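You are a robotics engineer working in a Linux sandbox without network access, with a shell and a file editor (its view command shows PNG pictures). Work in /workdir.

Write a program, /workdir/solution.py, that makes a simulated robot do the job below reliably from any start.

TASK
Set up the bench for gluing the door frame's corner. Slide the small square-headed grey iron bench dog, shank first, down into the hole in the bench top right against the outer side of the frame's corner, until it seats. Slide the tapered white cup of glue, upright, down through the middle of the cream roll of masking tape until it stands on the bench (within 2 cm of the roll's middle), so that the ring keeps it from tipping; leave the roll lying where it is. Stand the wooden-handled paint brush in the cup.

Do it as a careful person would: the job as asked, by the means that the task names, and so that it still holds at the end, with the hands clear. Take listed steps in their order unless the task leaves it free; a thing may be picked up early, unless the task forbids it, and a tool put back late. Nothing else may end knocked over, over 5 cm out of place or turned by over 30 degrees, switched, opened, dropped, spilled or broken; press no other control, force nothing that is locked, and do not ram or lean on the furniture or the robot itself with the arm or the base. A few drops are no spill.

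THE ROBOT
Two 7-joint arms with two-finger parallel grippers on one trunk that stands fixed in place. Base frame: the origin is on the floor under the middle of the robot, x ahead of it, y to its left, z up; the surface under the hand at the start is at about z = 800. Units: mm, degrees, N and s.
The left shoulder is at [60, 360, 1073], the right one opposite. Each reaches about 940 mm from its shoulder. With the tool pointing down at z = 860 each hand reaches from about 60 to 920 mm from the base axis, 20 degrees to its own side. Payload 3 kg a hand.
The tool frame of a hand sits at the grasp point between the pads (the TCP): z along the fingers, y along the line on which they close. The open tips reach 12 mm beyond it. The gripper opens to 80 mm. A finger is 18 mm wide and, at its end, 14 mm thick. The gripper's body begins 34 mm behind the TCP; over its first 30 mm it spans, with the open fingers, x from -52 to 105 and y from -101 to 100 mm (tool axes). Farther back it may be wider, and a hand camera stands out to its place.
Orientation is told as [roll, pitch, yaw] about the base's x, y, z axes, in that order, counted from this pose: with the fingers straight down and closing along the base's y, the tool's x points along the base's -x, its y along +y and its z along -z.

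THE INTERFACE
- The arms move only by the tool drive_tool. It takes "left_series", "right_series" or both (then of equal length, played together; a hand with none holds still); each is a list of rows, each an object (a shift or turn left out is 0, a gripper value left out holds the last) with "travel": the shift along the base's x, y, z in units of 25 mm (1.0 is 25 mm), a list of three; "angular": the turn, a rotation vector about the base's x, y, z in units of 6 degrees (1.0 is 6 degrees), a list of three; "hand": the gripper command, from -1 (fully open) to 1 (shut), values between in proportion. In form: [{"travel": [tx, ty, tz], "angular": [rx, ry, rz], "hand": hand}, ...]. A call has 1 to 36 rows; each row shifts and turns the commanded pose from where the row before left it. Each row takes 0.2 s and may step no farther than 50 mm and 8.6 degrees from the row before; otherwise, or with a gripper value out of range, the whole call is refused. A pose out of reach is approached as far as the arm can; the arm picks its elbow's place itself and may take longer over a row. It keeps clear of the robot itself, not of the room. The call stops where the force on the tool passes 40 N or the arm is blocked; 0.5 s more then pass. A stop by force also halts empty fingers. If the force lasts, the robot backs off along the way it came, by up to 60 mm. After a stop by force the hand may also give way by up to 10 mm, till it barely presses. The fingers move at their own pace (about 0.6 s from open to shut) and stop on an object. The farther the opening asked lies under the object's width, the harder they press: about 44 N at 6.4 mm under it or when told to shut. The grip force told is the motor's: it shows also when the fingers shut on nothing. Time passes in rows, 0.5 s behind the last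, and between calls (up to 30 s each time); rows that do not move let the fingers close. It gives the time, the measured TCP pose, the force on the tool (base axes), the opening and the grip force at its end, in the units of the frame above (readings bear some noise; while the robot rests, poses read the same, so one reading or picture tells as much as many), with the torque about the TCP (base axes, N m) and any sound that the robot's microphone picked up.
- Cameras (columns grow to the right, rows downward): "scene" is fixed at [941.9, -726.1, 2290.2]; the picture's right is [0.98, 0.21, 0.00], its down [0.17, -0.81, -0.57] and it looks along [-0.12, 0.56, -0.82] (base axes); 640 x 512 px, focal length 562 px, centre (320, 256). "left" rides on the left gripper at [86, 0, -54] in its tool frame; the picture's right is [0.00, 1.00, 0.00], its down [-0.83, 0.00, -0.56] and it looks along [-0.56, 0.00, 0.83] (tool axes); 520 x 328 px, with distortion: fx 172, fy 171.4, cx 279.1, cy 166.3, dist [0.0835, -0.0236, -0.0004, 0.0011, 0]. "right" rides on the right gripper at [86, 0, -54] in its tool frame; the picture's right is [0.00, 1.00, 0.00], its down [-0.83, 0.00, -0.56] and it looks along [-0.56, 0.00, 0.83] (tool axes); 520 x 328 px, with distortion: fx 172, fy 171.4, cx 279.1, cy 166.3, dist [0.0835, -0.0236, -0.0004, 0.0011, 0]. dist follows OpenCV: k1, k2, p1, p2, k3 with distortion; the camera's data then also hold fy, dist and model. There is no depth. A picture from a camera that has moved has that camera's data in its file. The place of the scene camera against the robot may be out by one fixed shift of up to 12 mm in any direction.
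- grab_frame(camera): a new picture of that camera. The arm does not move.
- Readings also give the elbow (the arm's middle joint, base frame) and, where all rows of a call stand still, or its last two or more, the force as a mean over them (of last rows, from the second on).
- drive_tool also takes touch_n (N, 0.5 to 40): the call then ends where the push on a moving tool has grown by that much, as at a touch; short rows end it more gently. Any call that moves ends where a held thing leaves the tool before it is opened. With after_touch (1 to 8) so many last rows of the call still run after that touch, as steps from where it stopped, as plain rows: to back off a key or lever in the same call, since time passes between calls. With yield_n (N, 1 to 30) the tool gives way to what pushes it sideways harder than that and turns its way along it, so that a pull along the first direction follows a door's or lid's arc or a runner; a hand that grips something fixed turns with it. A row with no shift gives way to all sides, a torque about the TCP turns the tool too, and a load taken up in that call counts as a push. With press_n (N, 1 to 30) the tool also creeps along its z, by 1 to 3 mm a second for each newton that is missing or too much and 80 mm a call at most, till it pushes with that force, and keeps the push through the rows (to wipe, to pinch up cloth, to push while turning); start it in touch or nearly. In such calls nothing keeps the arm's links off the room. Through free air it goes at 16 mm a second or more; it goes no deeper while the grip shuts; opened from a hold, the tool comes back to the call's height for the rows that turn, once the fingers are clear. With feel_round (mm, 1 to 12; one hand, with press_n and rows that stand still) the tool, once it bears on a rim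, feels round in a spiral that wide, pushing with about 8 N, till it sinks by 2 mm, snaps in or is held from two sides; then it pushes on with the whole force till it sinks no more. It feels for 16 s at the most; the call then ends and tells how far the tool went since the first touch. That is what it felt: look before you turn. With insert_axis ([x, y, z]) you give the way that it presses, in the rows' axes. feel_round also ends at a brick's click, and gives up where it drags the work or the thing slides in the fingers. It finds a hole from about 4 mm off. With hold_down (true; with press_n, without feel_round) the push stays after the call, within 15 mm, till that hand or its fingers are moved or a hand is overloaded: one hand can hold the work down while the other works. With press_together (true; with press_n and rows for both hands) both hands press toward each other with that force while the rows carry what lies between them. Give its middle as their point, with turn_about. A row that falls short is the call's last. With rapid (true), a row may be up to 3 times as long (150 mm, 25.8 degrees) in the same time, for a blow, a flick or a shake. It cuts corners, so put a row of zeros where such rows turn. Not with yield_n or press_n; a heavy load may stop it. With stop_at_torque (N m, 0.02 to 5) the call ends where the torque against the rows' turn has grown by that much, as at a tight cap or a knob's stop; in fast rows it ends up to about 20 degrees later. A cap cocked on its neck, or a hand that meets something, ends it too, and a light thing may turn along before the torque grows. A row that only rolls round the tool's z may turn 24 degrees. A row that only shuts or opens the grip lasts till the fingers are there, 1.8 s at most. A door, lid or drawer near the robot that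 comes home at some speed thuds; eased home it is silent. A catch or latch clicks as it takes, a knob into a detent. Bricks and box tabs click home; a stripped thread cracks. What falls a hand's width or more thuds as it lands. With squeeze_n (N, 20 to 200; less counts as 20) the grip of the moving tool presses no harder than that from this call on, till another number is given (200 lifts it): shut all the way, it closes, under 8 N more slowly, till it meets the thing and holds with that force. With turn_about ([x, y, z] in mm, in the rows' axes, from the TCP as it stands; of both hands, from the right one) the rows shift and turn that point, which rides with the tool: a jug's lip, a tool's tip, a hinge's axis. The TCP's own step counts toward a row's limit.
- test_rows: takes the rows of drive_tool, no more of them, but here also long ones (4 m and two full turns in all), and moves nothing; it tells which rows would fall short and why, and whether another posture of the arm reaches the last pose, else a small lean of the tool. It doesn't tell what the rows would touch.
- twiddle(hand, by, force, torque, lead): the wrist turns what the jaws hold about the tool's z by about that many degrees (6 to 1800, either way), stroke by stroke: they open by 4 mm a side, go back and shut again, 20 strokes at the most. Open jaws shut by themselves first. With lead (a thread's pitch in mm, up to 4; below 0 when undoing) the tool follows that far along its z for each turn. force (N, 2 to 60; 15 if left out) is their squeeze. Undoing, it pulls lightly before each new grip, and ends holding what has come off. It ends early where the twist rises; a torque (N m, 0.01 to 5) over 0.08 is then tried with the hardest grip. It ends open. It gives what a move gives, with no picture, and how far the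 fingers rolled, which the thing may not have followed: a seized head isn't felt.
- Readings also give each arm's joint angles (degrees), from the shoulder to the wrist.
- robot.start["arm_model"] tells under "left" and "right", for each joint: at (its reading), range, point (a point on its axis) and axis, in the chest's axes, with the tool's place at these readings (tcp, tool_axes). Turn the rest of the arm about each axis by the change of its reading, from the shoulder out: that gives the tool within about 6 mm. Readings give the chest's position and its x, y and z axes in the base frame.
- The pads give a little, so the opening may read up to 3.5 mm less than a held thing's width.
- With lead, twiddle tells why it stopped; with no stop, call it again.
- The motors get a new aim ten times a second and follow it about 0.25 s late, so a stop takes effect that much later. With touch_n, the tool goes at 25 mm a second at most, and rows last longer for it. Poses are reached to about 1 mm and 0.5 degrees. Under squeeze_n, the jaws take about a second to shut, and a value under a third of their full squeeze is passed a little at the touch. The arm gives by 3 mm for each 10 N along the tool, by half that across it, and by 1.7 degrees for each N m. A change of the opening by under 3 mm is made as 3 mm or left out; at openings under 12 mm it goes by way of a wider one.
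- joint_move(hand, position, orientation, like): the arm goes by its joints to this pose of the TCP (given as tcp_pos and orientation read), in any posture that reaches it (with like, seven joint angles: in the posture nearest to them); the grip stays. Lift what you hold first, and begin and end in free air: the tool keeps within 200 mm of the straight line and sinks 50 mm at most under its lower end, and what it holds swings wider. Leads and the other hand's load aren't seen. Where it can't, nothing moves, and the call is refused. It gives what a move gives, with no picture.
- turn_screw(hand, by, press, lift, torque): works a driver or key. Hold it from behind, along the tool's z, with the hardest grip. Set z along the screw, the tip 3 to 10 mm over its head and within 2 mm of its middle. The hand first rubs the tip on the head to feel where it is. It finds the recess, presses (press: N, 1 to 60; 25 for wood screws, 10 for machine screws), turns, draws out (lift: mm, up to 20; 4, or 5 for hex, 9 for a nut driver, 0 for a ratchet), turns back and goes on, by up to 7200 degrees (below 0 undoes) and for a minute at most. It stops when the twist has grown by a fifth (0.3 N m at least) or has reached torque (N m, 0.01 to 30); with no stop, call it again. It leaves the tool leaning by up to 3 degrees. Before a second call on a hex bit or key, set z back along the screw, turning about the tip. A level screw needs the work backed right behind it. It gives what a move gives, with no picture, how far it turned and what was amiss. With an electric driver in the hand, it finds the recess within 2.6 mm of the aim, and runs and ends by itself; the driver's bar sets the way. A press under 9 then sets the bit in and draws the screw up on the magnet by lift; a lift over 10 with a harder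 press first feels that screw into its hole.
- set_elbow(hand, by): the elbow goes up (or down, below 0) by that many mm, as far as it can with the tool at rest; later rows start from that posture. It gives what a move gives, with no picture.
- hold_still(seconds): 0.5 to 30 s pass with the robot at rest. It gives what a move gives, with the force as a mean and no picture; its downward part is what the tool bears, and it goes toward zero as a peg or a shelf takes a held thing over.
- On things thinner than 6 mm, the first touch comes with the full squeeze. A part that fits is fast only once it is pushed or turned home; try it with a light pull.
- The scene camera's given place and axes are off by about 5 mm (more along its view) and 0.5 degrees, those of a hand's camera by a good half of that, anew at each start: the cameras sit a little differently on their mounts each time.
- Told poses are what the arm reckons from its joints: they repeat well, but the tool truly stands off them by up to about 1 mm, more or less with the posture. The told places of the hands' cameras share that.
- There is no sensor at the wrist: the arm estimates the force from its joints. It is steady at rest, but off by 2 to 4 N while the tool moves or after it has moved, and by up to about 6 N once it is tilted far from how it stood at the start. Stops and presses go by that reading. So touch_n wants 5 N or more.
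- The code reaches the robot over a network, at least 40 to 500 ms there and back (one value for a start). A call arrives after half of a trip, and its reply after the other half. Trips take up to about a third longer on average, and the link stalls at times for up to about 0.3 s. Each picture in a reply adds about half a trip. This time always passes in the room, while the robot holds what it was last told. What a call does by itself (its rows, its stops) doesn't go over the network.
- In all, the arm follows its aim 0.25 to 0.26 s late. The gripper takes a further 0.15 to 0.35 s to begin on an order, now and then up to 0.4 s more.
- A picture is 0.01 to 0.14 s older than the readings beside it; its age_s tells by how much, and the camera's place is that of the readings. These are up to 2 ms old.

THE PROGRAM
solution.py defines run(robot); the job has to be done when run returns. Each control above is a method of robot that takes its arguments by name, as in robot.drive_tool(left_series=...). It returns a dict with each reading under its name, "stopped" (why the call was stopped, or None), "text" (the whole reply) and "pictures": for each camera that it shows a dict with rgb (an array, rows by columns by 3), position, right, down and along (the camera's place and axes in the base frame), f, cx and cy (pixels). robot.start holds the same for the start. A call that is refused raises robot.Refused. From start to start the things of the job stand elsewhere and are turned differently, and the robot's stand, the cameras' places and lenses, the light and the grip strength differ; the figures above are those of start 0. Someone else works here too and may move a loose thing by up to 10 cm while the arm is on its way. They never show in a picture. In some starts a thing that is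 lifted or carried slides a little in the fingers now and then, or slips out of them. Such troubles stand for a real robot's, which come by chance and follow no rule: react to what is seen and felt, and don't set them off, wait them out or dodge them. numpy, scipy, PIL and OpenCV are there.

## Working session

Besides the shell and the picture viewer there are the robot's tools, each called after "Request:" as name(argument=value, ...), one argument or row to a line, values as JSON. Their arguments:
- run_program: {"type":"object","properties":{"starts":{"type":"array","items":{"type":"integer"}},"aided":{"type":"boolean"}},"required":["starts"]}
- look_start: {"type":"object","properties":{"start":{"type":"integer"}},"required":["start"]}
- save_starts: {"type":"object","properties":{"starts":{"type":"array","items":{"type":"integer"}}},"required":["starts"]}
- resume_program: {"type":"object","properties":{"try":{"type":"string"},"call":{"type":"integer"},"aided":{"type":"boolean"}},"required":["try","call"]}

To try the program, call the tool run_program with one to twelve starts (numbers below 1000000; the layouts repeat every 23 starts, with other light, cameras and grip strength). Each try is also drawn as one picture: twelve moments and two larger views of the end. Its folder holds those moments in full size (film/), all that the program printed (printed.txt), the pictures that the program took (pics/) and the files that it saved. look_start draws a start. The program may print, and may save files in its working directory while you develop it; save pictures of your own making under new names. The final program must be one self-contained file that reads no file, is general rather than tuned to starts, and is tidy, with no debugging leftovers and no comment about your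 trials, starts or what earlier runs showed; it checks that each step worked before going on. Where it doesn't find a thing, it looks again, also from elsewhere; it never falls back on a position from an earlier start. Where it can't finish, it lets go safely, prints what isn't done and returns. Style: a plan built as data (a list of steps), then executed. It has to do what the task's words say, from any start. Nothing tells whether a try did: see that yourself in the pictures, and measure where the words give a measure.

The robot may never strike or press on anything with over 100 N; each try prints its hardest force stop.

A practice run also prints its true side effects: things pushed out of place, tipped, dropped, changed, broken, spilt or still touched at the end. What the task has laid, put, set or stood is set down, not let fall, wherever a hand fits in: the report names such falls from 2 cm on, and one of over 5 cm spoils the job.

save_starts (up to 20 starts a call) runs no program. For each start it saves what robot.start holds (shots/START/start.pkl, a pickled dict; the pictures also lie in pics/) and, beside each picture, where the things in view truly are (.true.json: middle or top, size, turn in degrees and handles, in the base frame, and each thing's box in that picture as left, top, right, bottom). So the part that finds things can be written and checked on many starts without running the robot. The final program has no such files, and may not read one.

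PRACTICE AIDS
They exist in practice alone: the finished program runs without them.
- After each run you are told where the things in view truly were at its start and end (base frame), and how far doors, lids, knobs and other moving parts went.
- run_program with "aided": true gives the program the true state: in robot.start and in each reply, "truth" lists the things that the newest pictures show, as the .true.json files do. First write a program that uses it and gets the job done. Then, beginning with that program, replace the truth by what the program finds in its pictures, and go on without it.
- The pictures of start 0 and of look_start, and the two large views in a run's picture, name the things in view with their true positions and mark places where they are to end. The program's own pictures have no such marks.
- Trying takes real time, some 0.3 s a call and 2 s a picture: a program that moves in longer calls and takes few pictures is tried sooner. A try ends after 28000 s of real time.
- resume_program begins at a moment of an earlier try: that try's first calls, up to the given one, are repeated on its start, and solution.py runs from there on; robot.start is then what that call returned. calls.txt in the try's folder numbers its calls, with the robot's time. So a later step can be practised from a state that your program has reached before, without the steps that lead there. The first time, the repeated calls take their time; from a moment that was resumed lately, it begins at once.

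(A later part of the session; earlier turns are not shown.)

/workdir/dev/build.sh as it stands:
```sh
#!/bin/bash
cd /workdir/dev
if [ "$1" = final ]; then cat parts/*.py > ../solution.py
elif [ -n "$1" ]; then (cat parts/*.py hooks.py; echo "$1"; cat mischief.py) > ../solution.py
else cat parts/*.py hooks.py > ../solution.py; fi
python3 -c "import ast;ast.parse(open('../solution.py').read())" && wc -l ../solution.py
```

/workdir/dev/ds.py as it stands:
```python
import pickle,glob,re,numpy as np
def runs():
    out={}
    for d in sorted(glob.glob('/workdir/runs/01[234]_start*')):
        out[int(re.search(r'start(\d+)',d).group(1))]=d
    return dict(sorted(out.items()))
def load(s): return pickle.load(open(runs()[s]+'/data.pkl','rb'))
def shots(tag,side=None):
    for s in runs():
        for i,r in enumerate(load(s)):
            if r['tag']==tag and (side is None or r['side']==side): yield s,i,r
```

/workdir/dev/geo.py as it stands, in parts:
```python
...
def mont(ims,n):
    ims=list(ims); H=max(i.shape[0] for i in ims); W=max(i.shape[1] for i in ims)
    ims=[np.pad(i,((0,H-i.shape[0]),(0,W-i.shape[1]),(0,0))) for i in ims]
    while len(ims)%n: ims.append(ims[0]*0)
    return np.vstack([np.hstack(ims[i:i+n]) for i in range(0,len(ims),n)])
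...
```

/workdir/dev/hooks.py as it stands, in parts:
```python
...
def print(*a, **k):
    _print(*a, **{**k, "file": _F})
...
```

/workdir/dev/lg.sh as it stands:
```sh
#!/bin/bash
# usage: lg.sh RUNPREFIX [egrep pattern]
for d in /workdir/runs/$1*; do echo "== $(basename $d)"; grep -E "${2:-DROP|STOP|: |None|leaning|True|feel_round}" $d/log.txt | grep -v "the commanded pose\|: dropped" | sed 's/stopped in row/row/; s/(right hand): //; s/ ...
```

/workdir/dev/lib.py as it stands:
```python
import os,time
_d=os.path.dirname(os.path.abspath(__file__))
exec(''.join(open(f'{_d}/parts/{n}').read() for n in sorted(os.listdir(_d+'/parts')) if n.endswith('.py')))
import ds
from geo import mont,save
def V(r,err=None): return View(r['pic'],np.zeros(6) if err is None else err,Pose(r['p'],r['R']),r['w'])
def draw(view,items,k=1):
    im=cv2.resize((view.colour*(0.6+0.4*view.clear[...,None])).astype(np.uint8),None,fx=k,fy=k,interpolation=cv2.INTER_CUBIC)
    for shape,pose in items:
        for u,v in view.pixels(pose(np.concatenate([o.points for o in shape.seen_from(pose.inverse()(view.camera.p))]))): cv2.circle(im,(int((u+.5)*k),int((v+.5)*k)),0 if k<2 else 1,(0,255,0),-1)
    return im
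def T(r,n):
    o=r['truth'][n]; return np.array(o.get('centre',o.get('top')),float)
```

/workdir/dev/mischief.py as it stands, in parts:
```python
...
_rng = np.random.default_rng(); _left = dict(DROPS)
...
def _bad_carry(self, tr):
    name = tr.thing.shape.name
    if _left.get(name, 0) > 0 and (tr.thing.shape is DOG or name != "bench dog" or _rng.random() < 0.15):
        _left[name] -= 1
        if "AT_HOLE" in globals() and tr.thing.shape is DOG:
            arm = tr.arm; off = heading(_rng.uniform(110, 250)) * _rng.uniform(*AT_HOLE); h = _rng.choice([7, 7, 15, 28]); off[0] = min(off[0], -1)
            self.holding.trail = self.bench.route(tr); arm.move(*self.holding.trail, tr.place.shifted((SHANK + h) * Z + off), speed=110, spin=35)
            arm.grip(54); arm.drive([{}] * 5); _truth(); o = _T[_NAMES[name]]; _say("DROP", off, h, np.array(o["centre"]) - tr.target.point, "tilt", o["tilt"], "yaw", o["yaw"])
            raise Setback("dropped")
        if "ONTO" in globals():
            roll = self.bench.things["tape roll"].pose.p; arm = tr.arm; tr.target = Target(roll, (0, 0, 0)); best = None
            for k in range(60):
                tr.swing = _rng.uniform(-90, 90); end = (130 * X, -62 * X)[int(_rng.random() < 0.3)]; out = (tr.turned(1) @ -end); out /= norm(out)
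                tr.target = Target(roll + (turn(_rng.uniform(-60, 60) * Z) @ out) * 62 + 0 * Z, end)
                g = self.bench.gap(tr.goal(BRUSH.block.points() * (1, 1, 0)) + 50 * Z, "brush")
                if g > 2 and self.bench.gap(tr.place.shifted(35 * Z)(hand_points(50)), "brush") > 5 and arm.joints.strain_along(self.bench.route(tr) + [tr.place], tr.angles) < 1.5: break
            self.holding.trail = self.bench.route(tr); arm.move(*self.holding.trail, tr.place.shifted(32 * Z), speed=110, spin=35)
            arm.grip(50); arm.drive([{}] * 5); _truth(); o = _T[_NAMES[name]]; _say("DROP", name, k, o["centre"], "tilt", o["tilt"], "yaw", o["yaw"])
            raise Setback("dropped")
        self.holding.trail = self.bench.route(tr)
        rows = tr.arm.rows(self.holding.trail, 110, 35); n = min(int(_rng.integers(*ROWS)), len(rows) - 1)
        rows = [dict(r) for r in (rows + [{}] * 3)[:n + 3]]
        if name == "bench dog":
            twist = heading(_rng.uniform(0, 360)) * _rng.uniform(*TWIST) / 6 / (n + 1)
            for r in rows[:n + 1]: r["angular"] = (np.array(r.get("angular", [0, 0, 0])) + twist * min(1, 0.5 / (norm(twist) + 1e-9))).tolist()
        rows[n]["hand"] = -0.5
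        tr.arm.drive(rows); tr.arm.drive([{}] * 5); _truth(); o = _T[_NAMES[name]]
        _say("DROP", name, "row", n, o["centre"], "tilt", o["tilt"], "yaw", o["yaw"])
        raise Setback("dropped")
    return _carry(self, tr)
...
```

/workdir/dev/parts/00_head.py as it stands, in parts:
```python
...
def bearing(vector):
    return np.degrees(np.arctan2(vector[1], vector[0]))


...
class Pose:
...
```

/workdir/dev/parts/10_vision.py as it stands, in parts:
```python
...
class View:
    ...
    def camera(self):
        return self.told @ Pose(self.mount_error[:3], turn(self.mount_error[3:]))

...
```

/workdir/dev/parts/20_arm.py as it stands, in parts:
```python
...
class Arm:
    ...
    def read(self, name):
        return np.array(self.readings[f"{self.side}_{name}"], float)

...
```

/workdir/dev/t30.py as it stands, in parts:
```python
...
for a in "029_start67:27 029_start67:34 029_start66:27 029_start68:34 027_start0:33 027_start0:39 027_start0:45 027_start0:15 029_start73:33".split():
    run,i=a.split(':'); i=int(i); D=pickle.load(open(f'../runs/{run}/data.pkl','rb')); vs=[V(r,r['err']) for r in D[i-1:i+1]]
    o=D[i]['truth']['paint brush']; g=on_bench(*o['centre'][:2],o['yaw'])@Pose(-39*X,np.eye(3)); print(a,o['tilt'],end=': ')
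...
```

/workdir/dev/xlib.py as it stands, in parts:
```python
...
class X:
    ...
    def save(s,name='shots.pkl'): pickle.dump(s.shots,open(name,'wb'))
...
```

View /workdir/dev/a.png

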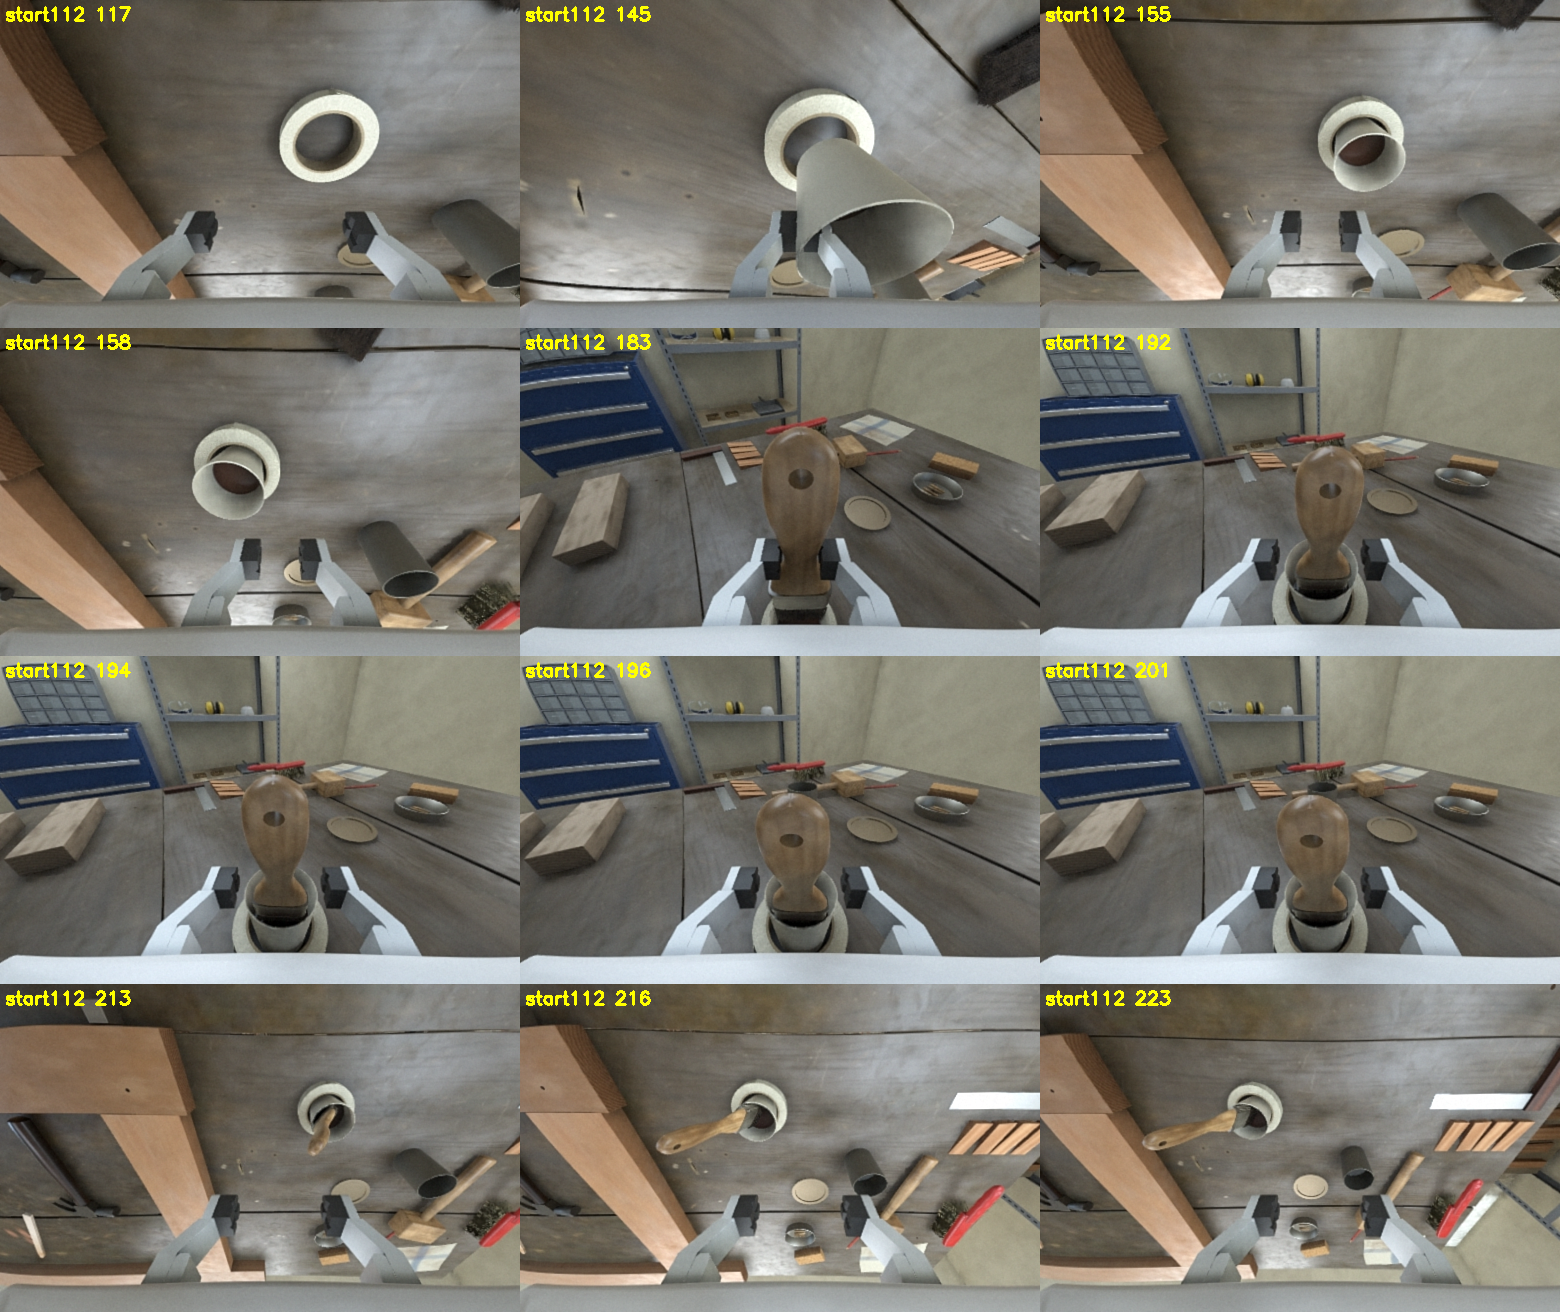

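```bash
cd /workdir/dev; python3 - <<'EOF'
s=open('mischief.py').read()
s=s.replace("n = min(int(_rng.integers(*ROWS)), len(rows) - 1)\n","n = min(int(_rng.integers(*ROWS)), len(rows) - 1)\n        if n < 0: n += len(rows)\n")
open('mischief.py','w').write(s)
EOF
./build.sh 'DROPS={"brush":1}; ROWS=(-9,-1); CUT=(2,3)'
```

```text
1676 ../solution.py
```

Request:
run_program(
  starts=[0,1,2,3,5,7,8,11,13,15],
  aided=true,
)

```text
start 0: the program ran to its end; ended at 316 s after 179 calls; force stops 0; side effects: none; picture: runs/047_start0/film.png
truly, at the start (base frame, mm): iron bench dog middle [454.0, -259.0, 837.0], turned 21.0 degrees; dog hole top [598.0, -80.0, 760.0], turned -90.0 degrees; glue cup middle [455.0, -90.0, 838.0], turned 171.0 degrees; bench end top [1080.0, 550.0, 800.0], turned -90.0 degrees; paint brush middle [452.0, 206.0, 808.0], turned 173.0 degrees; masking tape middle [777.0, 303.0, 812.0], turned -90.0 degrees; tape measure middle [537.0, -440.0, 833.0], turned -90.0 degrees
truly, at the end (base frame, mm): iron bench dog middle [454.0, -259.0, 837.0], turned 21.0 degrees; dog hole top [598.0, -80.0, 760.0], turned -90.0 degrees; glue cup middle [778.0, 299.0, 838.0], turned 169.0 degrees; bench end top [1080.0, 550.0, 800.0], turned -90.0 degrees; paint brush middle [767.0, 388.0, 808.0], turned 171.0 degrees; packing block middle [450.0, 700.0, 820.0], turned -90.0 degrees; packing block middle [300.0, 700.0, 820.0], turned -90.0 degrees; tape measure middle [537.0, -440.0, 833.0], turned -90.0 degrees

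start 1: the program ran to its end; ended at 317 s after 183 calls; force stops 0; side effects: none; picture: runs/047_start1/film.png
truly, at the start (base frame, mm): iron bench dog middle [536.0, -276.0, 837.0], turned -17.0 degrees; dog hole top [598.0, -180.0, 760.0], turned -90.0 degrees; glue cup middle [589.0, 156.0, 838.0], turned 80.0 degrees; bench end top [1080.0, 450.0, 800.0], turned -90.0 degrees; paint brush middle [373.0, -4.0, 808.0], turned 135.0 degrees; tape measure middle [537.0, -540.0, 833.0], turned -90.0 degrees
truly, at the end (base frame, mm): iron bench dog middle [536.0, -276.0, 837.0], turned -17.0 degrees; glue cup middle [881.0, 209.0, 838.0], turned 79.0 degrees; bench end top [1080.0, 450.0, 800.0], turned -90.0 degrees; paint brush middle [859.0, 187.0, 908.0], turned 46.0 degrees; packing block middle [450.0, 600.0, 820.0], turned -90.0 degrees; packing block middle [300.0, 600.0, 820.0], turned -90.0 degrees; tape measure middle [537.0, -540.0, 833.0], turned -90.0 degrees

start 2: the program ran to its end; ended at 382 s after 248 calls; force stops 0; side effects: none; picture: runs/047_start2/film.png
truly, at the start (base frame, mm): iron bench dog middle [502.0, -207.0, 837.0], turned -65.0 degrees; dog hole top [598.0, -80.0, 760.0], turned -90.0 degrees; glue cup middle [496.0, 149.0, 838.0], turned -40.0 degrees; bench end top [1080.0, 550.0, 800.0], turned -90.0 degrees; paint brush middle [544.0, 465.0, 808.0], turned 34.0 degrees; tape measure middle [537.0, -440.0, 833.0], turned -90.0 degrees; masking tape middle [690.0, 305.0, 812.0], turned -90.0 degrees
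truly, at the end (base frame, mm): iron bench dog middle [502.0, -207.0, 837.0], turned -65.0 degrees; dog hole top [598.0, -80.0, 760.0], turned -90.0 degrees; glue cup middle [691.0, 302.0, 838.0], turned -40.0 degrees; bench end top [1080.0, 550.0, 800.0], turned -90.0 degrees; paint brush middle [694.0, 334.0, 908.0], turned -94.0 degrees; packing block middle [450.0, 700.0, 820.0], turned -90.0 degrees; packing block middle [300.0, 700.0, 820.0], turned -90.0 degrees; tape measure middle [537.0, -440.0, 833.0], turned -90.0 degrees

start 3: the program ran to its end; ended at 375 s after 223 calls; force stops 0; side effects: none; picture: runs/047_start3/film.png
truly, at the start (base frame, mm): iron bench dog middle [462.0, -401.0, 837.0], turned 8.0 degrees; dog hole top [598.0, -80.0, 760.0], turned -90.0 degrees; glue cup middle [403.0, 257.0, 838.0], turned -177.0 degrees; bench end top [1080.0, 550.0, 800.0], turned -90.0 degrees; paint brush middle [272.0, 397.0, 808.0], turned 107.0 degrees
truly, at the end (base frame, mm): iron bench dog middle [462.0, -401.0, 837.0], turned 8.0 degrees; dog hole top [598.0, -80.0, 760.0], turned -90.0 degrees; glue cup middle [774.0, 390.0, 838.0], turned -178.0 degrees; bench end top [1080.0, 550.0, 800.0], turned -90.0 degrees; paint brush middle [766.0, 421.0, 908.0], turned -76.0 degrees; packing block middle [450.0, 700.0, 820.0], turned -90.0 degrees; packing block middle [300.0, 700.0, 820.0], turned -90.0 degrees; tape measure middle [537.0, -440.0, 833.0], turned -90.0 degrees

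start 5: the program ran to its end; ended at 349 s after 201 calls; force stops 0; side effects: none; picture: runs/047_start5/film.png
truly, at the start (base frame, mm): iron bench dog middle [462.0, -296.0, 837.0], turned -126.0 degrees; dog hole top [598.0, -130.0, 760.0], turned -90.0 degrees; glue cup middle [450.0, -89.0, 838.0], turned -15.0 degrees; bench end top [1080.0, 500.0, 800.0], turned -90.0 degrees; paint brush middle [462.0, 348.0, 808.0], turned 137.0 degrees; masking tape middle [662.0, 223.0, 812.0], turned -90.0 degrees; tape measure middle [537.0, -490.0, 833.0], turned -90.0 degrees
truly, at the end (base frame, mm): iron bench dog middle [462.0, -296.0, 837.0], turned -126.0 degrees; dog hole top [598.0, -130.0, 760.0], turned -90.0 degrees; glue cup middle [659.0, 218.0, 838.0], turned -7.0 degrees; paint brush middle [661.0, 249.0, 908.0], turned -94.0 degrees; packing block middle [450.0, 650.0, 820.0], turned -90.0 degrees; packing block middle [300.0, 650.0, 820.0], turned -90.0 degrees; tape measure middle [537.0, -490.0, 833.0], turned -90.0 degrees

start 7: the program ran to its end; ended at 345 s after 200 calls; force stops 0; side effects: none; picture: runs/047_start7/film.png
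truly, at the start (base frame, mm): iron bench dog middle [595.0, -357.0, 837.0], turned 180.0 degrees; dog hole top [648.0, -230.0, 760.0], turned -90.0 degrees; glue cup middle [724.0, -19.0, 838.0], turned -21.0 degrees; bench end top [1130.0, 400.0, 800.0], turned -90.0 degrees; paint brush middle [584.0, 92.0, 808.0], turned 118.0 degrees; tape measure middle [587.0, -590.0, 833.0], turned -90.0 degrees; masking tape middle [756.0, 193.0, 812.0], turned -90.0 degrees
truly, at the end (base frame, mm): iron bench dog middle [595.0, -357.0, 837.0], turned 180.0 degrees; dog hole top [648.0, -230.0, 760.0], turned -90.0 degrees; glue cup middle [756.0, 194.0, 838.0], turned -20.0 degrees; bench end top [1130.0, 400.0, 800.0], turned -90.0 degrees; paint brush middle [754.0, 226.0, 908.0], turned -88.0 degrees; packing block middle [350.0, 550.0, 820.0], turned -90.0 degrees; packing block middle [500.0, 550.0, 820.0], turned -90.0 degrees; tape measure middle [587.0, -590.0, 833.0], turned -90.0 degrees

start 8: the program ran to its end; ended at 233 s after 155 calls; force stops 0; side effects: none; picture: runs/047_start8/film.png
truly, at the start (base frame, mm): iron bench dog middle [523.0, -331.0, 837.0], turned -92.0 degrees; dog hole top [598.0, -130.0, 760.0], turned -90.0 degrees; glue cup middle [503.0, -119.0, 838.0], turned 127.0 degrees; bench end top [1080.0, 500.0, 800.0], turned -90.0 degrees; paint brush middle [478.0, 99.0, 808.0], turned 131.0 degrees; tape measure middle [537.0, -490.0, 833.0], turned -90.0 degrees
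truly, at the end (base frame, mm): iron bench dog middle [523.0, -331.0, 837.0], turned -92.0 degrees; dog hole top [598.0, -130.0, 760.0], turned -90.0 degrees; glue cup middle [829.0, 325.0, 838.0], turned 127.0 degrees; bench end top [1080.0, 500.0, 800.0], turned -90.0 degrees; paint brush middle [703.0, 367.0, 808.0], turned -62.0 degrees; packing block middle [450.0, 650.0, 820.0], turned -90.0 degrees; packing block middle [300.0, 650.0, 820.0], turned -90.0 degrees; tape measure middle [537.0, -490.0, 833.0], turned -90.0 degrees

start 11: the program ran to its end; ended at 359 s after 236 calls; force stops 0; side effects: none; picture: runs/047_start11/film.png
truly, at the start (base frame, mm): iron bench dog middle [568.0, -264.0, 837.0], turned -64.0 degrees; dog hole top [598.0, -80.0, 760.0], turned -90.0 degrees; glue cup middle [337.0, 77.0, 838.0], turned -159.0 degrees; bench end top [1080.0, 550.0, 800.0], turned -90.0 degrees; paint brush middle [513.0, 287.0, 808.0], turned 146.0 degrees; tape measure middle [537.0, -440.0, 833.0], turned -90.0 degrees
truly, at the end (base frame, mm): iron bench dog middle [568.0, -264.0, 837.0], turned -64.0 degrees; dog hole top [598.0, -80.0, 760.0], turned -90.0 degrees; glue cup middle [798.0, 220.0, 838.0], turned -160.0 degrees; bench end top [1080.0, 550.0, 800.0], turned -90.0 degrees; paint brush middle [774.0, 241.0, 908.0], turned -41.0 degrees; packing block middle [450.0, 700.0, 820.0], turned -90.0 degrees; packing block middle [300.0, 700.0, 820.0], turned -90.0 degrees; tape measure middle [537.0, -440.0, 833.0], turned -90.0 degrees

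start 13: the program ran to its end; ended at 246 s after 138 calls; force stops 0; side effects: none; picture: runs/047_start13/film.png
truly, at the start (base frame, mm): iron bench dog middle [556.0, -254.0, 837.0], turned -153.0 degrees; dog hole top [598.0, -80.0, 760.0], turned -90.0 degrees; glue cup middle [345.0, 158.0, 838.0], turned -92.0 degrees; bench end top [1080.0, 550.0, 800.0], turned -90.0 degrees; paint brush middle [343.0, 407.0, 808.0], turned 124.0 degrees; masking tape middle [641.0, 475.0, 812.0], turned -90.0 degrees; tape measure middle [537.0, -440.0, 833.0], turned -90.0 degrees
truly, at the end (base frame, mm): iron bench dog middle [556.0, -254.0, 837.0], turned -153.0 degrees; dog hole top [598.0, -80.0, 760.0], turned -90.0 degrees; glue cup middle [642.0, 475.0, 838.0], turned -92.0 degrees; bench end top [1080.0, 550.0, 800.0], turned -90.0 degrees; paint brush middle [608.0, 415.0, 910.0], turned -87.0 degrees; packing block middle [450.0, 700.0, 820.0], turned -90.0 degrees; packing block middle [300.0, 700.0, 820.0], turned -90.0 degrees; tape measure middle [537.0, -440.0, 833.0], turned -90.0 degrees

start 15: the program ran to its end; ended at 187 s after 125 calls; force stops 0; side effects: none; picture: runs/047_start15/film.png
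truly, at the start (base frame, mm): iron bench dog middle [535.0, -256.0, 837.0], turned 30.0 degrees; dog hole top [648.0, -130.0, 760.0], turned -90.0 degrees; glue cup middle [387.0, 96.0, 838.0], turned 97.0 degrees; bench end top [1130.0, 500.0, 800.0], turned -90.0 degrees; paint brush middle [606.0, 337.0, 808.0], turned -82.0 degrees
truly, at the end (base frame, mm): iron bench dog middle [535.0, -256.0, 837.0], turned 30.0 degrees; dog hole top [648.0, -130.0, 760.0], turned -90.0 degrees; glue cup middle [810.0, 423.0, 838.0], turned 96.0 degrees; bench end top [1130.0, 500.0, 800.0], turned -90.0 degrees; paint brush middle [606.0, 337.0, 808.0], turned -82.0 degrees; packing block middle [350.0, 650.0, 820.0], turned -90.0 degrees; packing block middle [500.0, 650.0, 820.0], turned -90.0 degrees; tape measure middle [587.0, -490.0, 833.0], turned -90.0 degrees
```

```bash
cd /workdir; dev/lg.sh 047 'DROP|STOP|: |None|leaning|brush_stands|paint|at rest False' 150
```

```text
== 047_start0
[220] STOP [564.5 303.6 952.3] row 13 the held thing left the tool; the comma
[222] DROP brush row 25 [562.0, 280.0, 808.0] tilt 0 yaw 166.0
[225] brush_stands False #24
[273] STOP [653.2 423.8 969.1] row 17 the held thing left the tool; the comma
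[276] brush_stands False #30
[302] plan None 0.0s
[302] plan None 0.0s
stand the brush in the cup: no hand can get at the brush
[302] brush_stands False #34
Not done: stand the brush in the cup.
iron bench dog [454.0, -259.0, 837.0] tilt 0; glue cup [778.0, 299.0, 838.0] tilt 0; paint brush [767.0, 388.0, 808.0] tilt 0; 
== 047_start1
[216] DROP brush row 27 [742.0, 208.0, 904.0] tilt 111 yaw -45.0
[219] brush_stands False #24
[310] brush_stands True #39
Done: the dog is seated, the cup stands in the roll and the brush in the cup.
iron bench dog [536.0, -276.0, 837.0] tilt 0; glue cup [881.0, 209.0, 838.0] tilt 0; paint brush [859.0, 187.0, 908.0] tilt 69; 
== 047_start11
[196] STOP [620.5 283.3 941. ] row 11 the held thing left the tool; the comma
[198] DROP brush row 27 [603.0, 281.0, 808.0] tilt 0 yaw 148.0
[201] brush_stands False #24
stand the brush in the cup: the brush has moved
[227] brush_stands False #29
[260] STOP [577.5 283.4 900.5] row 7 the held thing left the tool; the comman
[264] brush_stands False #35
[354] brush_stands True #51
Done: the dog is seated, the cup stands in the roll and the brush in the cup.
iron bench dog [568.0, -264.0, 837.0] tilt 0; glue cup [798.0, 220.0, 838.0] tilt 0; paint brush [774.0, 241.0, 908.0] tilt 112; 
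== 047_start13
[220] DROP brush row 26 [608.0, 415.0, 910.0] tilt 90 yaw -87.0
[242] brush_stands True #29
Done: the dog is seated, the cup stands in the roll and the brush in the cup.
iron bench dog [556.0, -254.0, 837.0] tilt 0; glue cup [642.0, 475.0, 838.0] tilt 0; paint brush [608.0, 415.0, 910.0] tilt 90; 
== 047_start15
[170] leaning BRUSH [606.5 336.5] yaw -83 sup 0.79 err [ 0.5 -0.5] tilt 4.0 z 807.7
[170] plan None 0.0s
[170] plan None 0.0s
stand the brush in the cup: no hand can get at the brush
[170] brush_stands False #24
Not done: stand the brush in the cup.
iron bench dog [535.0, -256.0, 837.0] tilt 0; glue cup [810.0, 423.0, 838.0] tilt 0; paint brush [606.0, 337.0, 808.0] tilt 0; 
== 047_start2
stand the brush in the cup: the hand met something on its way down to the brush
[176] brush_stands False #23
[219] DROP brush row 24 [861.0, 353.0, 808.0] tilt 0 yaw 175.0
[254] brush_stands False #35
[269] plan None 1.7s
[304] brush_stands False #41
[378] brush_stands True #56
Done: the dog is seated, the cup stands in the roll and the brush in the cup.
iron bench dog [502.0, -207.0, 837.0] tilt 0; glue cup [691.0, 302.0, 838.0] tilt 0; paint brush [694.0, 334.0, 908.0] tilt 111; 
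== 047_start3
[241] plan None 1.9s
[275] DROP brush row 14 [411.0, 367.0, 808.0] tilt 0 yaw 107.0
[279] brush_stands False #31
[369] brush_stands True #46
Done: the dog is seated, the cup stands in the roll and the brush in the cup.
iron bench dog [462.0, -401.0, 837.0] tilt 0; glue cup [774.0, 390.0, 838.0] tilt 0; paint brush [766.0, 421.0, 908.0] tilt 111; 
== 047_start5
[211] DROP brush row 29 [702.0, 90.0, 808.0] tilt 179 yaw 55.0
[252] brush_stands False #30
[345] brush_stands True #46
Done: the dog is seated, the cup stands in the roll and the brush in the cup.
iron bench dog [462.0, -296.0, 837.0] tilt 0; glue cup [659.0, 218.0, 838.0] tilt 0; paint brush [661.0, 249.0, 908.0] tilt 69; 
== 047_start7
[214] DROP brush row 29 [652.0, 106.0, 808.0] tilt 0 yaw 92.0
[254] brush_stands False #30
[340] brush_stands True #45
Done: the dog is seated, the cup stands in the roll and the brush in the cup.
iron bench dog [595.0, -357.0, 837.0] tilt 0; glue cup [756.0, 194.0, 838.0] tilt 0; paint brush [754.0, 226.0, 908.0] tilt 112; 
== 047_start8
[189] DROP brush row 24 [758.0, 266.0, 910.0] tilt 90 yaw -50.0
[192] brush_stands False #24
[216] leaning BRUSH [704.4 365.9] yaw -63 sup 0.77 err [ 1.4 -1.1] tilt 5.0 z 807.6
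[216] plan None 0.0s
[216] plan None 0.0s
stand the brush in the cup: no hand can get at the brush
[216] brush_stands False #30
Not done: stand the brush in the cup.
iron bench dog [523.0, -331.0, 837.0] tilt 0; glue cup [829.0, 325.0, 838.0] tilt 0; paint brush [703.0, 367.0, 808.0] tilt 179; 
```

```bash
cd /workdir/dev; cat > t37.py <<'EOF'
from lib import *
import pickle
def load(run): return pickle.load(open(f'../runs/{run}/data.pkl','rb'))
ims=[]
for run,idx in (('047_start15',(-4,-3,-2)),('047_start0',(-3,-2,-1)),('047_start13',(-5,-4,-3)),('047_start8',(-4,-3,-2))):
    D=load(run)
    for i in idx:
        r=D[i]; v=V(r,r['err'])
        items=[(globals()[k],Pose(p,R)) for k,p,R in r['things'].values() if k in ('BRUSH',)]
        im=draw(v,items); cv2.putText(im,f'{run} {len(D)+i}',(5,20),0,0.6,(255,255,0),2); ims.append(im); print(run,len(D)+i,r['tag'],v.camera.p.round())
save('a.png',mont(ims,3))
D=load('047_start0'); print({k:(s,p.round(),round(bearing(R@X))) for k,(s,p,R) in D[-1]['things'].items()})
EOF
python3 t37.py; grep -E "confirm BRUSH" ../runs/047_start{0,8,15}/log.txt | cut -c1-140; echo; grep -h -E "confirm BRUSH" ../runs/02[6-9]*/log.txt ../runs/03*/log.txt ../runs/047*/log.txt | sed 's/.*sup //' | cut -c1-4 | sort -n | tr '\n' ' '; grep -E "leaning BRUSH" ../runs/*/log.txt | cut -c1-140
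```

```text
047_start15 23 stand_brush/find_brush/look_at [ 479.  288. 1063.]
047_start15 24 stand_brush/find_brush/look_at [ 479.  398. 1063.]
047_start15 25 checks_out/cup_stands/look_at [ 700.  369. 1031.]
047_start0 34 find_brush/confirm/look_at [ 654.  441. 1041.]
047_start0 35 checks_out/cup_stands/look_at [ 669.  246. 1028.]
047_start0 36 checks_out/cup_stands/look_at [ 669.  357. 1028.]
047_start13 25 checks_out/brush_stands/look_at [ 512.  384. 1159.]
047_start13 26 checks_out/brush_stands/look_at [ 512.  563. 1160.]
047_start13 27 checks_out/brush_stands/sees_all_at_rest [ 512.  563. 1160.]
047_start8 29 stand_brush/find_brush/look_at [ 577.  314. 1060.]
047_start8 30 stand_brush/find_brush/look_at [ 578.  424. 1061.]
047_start8 31 checks_out/cup_stands/look_at [ 723.  268. 1028.]
{'frame': ('CORNER', array([598., -79., 800.]), 0), 'tape measure': ('tape measure', array([ 535., -441.,  800.]), 90), 'tape roll': ('ROLL_ROUND_CUP', array([778., 302., 800.]), 0), 'cup': ('CUP_IN_ROLL', array([781., 298., 800.]), 0), 'water pot': ('POT', array([894., 523., 800.]), 0), 'brush': ('BRUSH', array([806., 381., 800.]), 172), 'bench dog': ('DOG', array([ 453., -259.,  800.]), 21)}
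../runs/047_start0/log.txt:[198] confirm BRUSH [452.5 205.3] yaw 173 sup 0.95 err [ 0.5 -0.7] #22
../runs/047_start0/log.txt:[249] confirm BRUSH [562.5 280. ] yaw 166 sup 0.91 err [ 0.5 -0. ] #28
../runs/047_start0/log.txt:[302] confirm BRUSH [767.8 386.9] yaw 172 sup 0.88 err [ 0.8 -1.1] #34
../runs/047_start8/log.txt:[166] confirm BRUSH [477.9  97.8] yaw 131 sup 0.99 err [-0.1 -1.2] #22
../runs/047_start8/log.txt:[209] confirm BRUSH [703.7 366.7] yaw -62 sup 0.79 err [ 0.7 -0.3] #28
../runs/047_start15/log.txt:[164] confirm BRUSH [606.7 336.8] yaw -82 sup 0.80 err [ 0.7 -0.2] #22

0.61 0.64 0.65 0.70 0.71 0.71 0.76 0.79 0.79 0.79 0.79 0.80 0.81 0.82 0.82 0.83 0.84 0.85 0.85 0.86 0.86 0.88 0.88 0.88 0.89 0.89 0.90 0.90 0.91 0.91 0.91 0.91 0.92 0.93 0.93 0.93 0.94 0.94 0.94 0.94 0.94 0.94 0.95 0.95 0.95 0.95 0.95 0.95 0.95 0.95 0.95 0.95 0.96 0.96 0.97 0.97 0.97 0.97 0.97 0.98 0.98 0.98 0.98 0.98 0.99 0.99 0.99 0.99 0.99 0.99 0.99 ../runs/027_start0/log.txt:[323] leaning BRUSH [694.2 166. ] yaw -114 sup 0.85 err [ 1.2 -1. ] tilt 4.1 z 816.0
../runs/027_start0/log.txt:[390] leaning BRUSH [669.3 409.9] yaw -47 sup 0.78 err [ 1.3 -1.1] tilt -6.1 z 818.1
../runs/027_start0/log.txt:[464] leaning BRUSH [625.2 299.3] yaw -8 sup 0.82 err [ 1.2 -0.7] tilt -5.9 z 817.2
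../runs/029_start73/log.txt:[330] leaning BRUSH [528.7 271.9] yaw -149 sup 0.85 err [ 0.7 -0.1] tilt 7.6 z 817.7
../runs/047_start15/log.txt:[170] leaning BRUSH [606.5 336.5] yaw -83 sup 0.79 err [ 0.5 -0.5] tilt 4.0 z 807.7
../runs/047_start8/log.txt:[216] leaning BRUSH [704.4 365.9] yaw -63 sup 0.77 err [ 1.4 -1.1] tilt 5.0 z 807.6
```

View /workdir/dev/a.png

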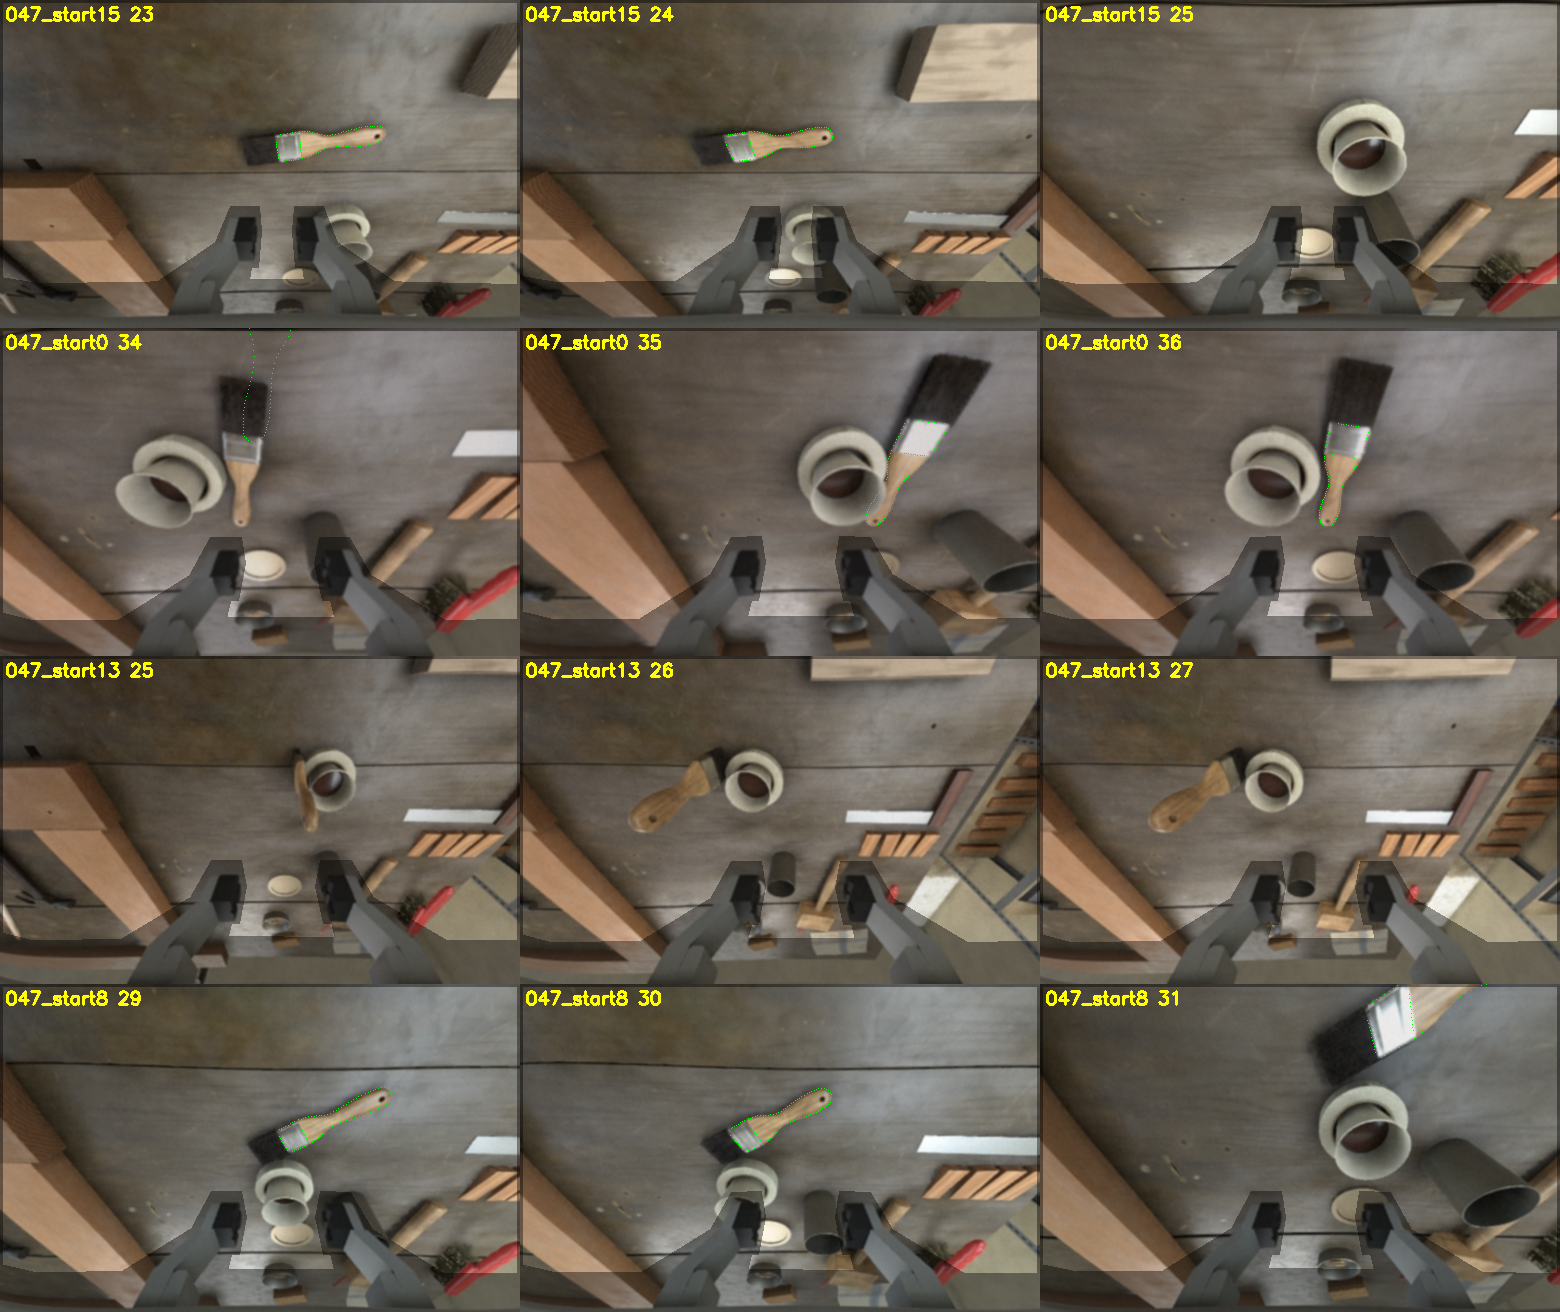

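```bash
cd /workdir; ls dev dev/parts; cat dev/build.sh; wc -l dev/parts/*
```

```text
dev:
F.pkl
a.png
b.png
blue.py
bs.pkl
build.sh
cams.py
col.py
collect.py
dims.py
dims2.py
dims3.py
dims4.py
dims5.py
ds.py
err.pkl
ev.pkl
ev.py
exp_rel.py
exp_rel2.py
final_039.py
final_044.py
final_046.py
geo.py
h0.png
hooks.py
kin.py
lg.sh
lib.py
live.py
m0.png
m1.png
m2.png
m3.png
mischief.py
mkexp.sh
parts
parts_v1
plantest.py
plantest2.py
pv.py
show.py
summ.py
t1.py
t10.py
t11.py
t12.py
t13.py
t14.py
t15.py
t16.py
t17.py
t18.py
t19.py
t2.py
t20.py
t21.py
t22.py
t23.py
t24.py
t25.py
t26.py
t27.py
t28.py
t29.py
t3.py
t30.py
t31.py
t32.py
t33.py
t34.py
t35.py
t36.py
t37.py
t4.py
t5.py
t6.py
t7.py
t8.py
t9.py
wire.py
xlib.py

dev/parts:
00_head.py
10_vision.py
15_things.py
20_arm.py
25_plan.py
30_task.py
#!/bin/bash
cd /workdir/dev
if [ "$1" = final ]; then cat parts/*.py > ../solution.py
elif [ -n "$1" ]; then (cat parts/*.py hooks.py; echo "$1"; cat mischief.py) > ../solution.py
else cat parts/*.py hooks.py > ../solution.py; fi
python3 -c "import ast;ast.parse(open('../solution.py').read())" && wc -l ../solution.py
   95 dev/parts/00_head.py
  316 dev/parts/10_vision.py
  221 dev/parts/15_things.py
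  185 dev/parts/20_arm.py
  168 dev/parts/25_plan.py
  523 dev/parts/30_task.py
 1508 total
```

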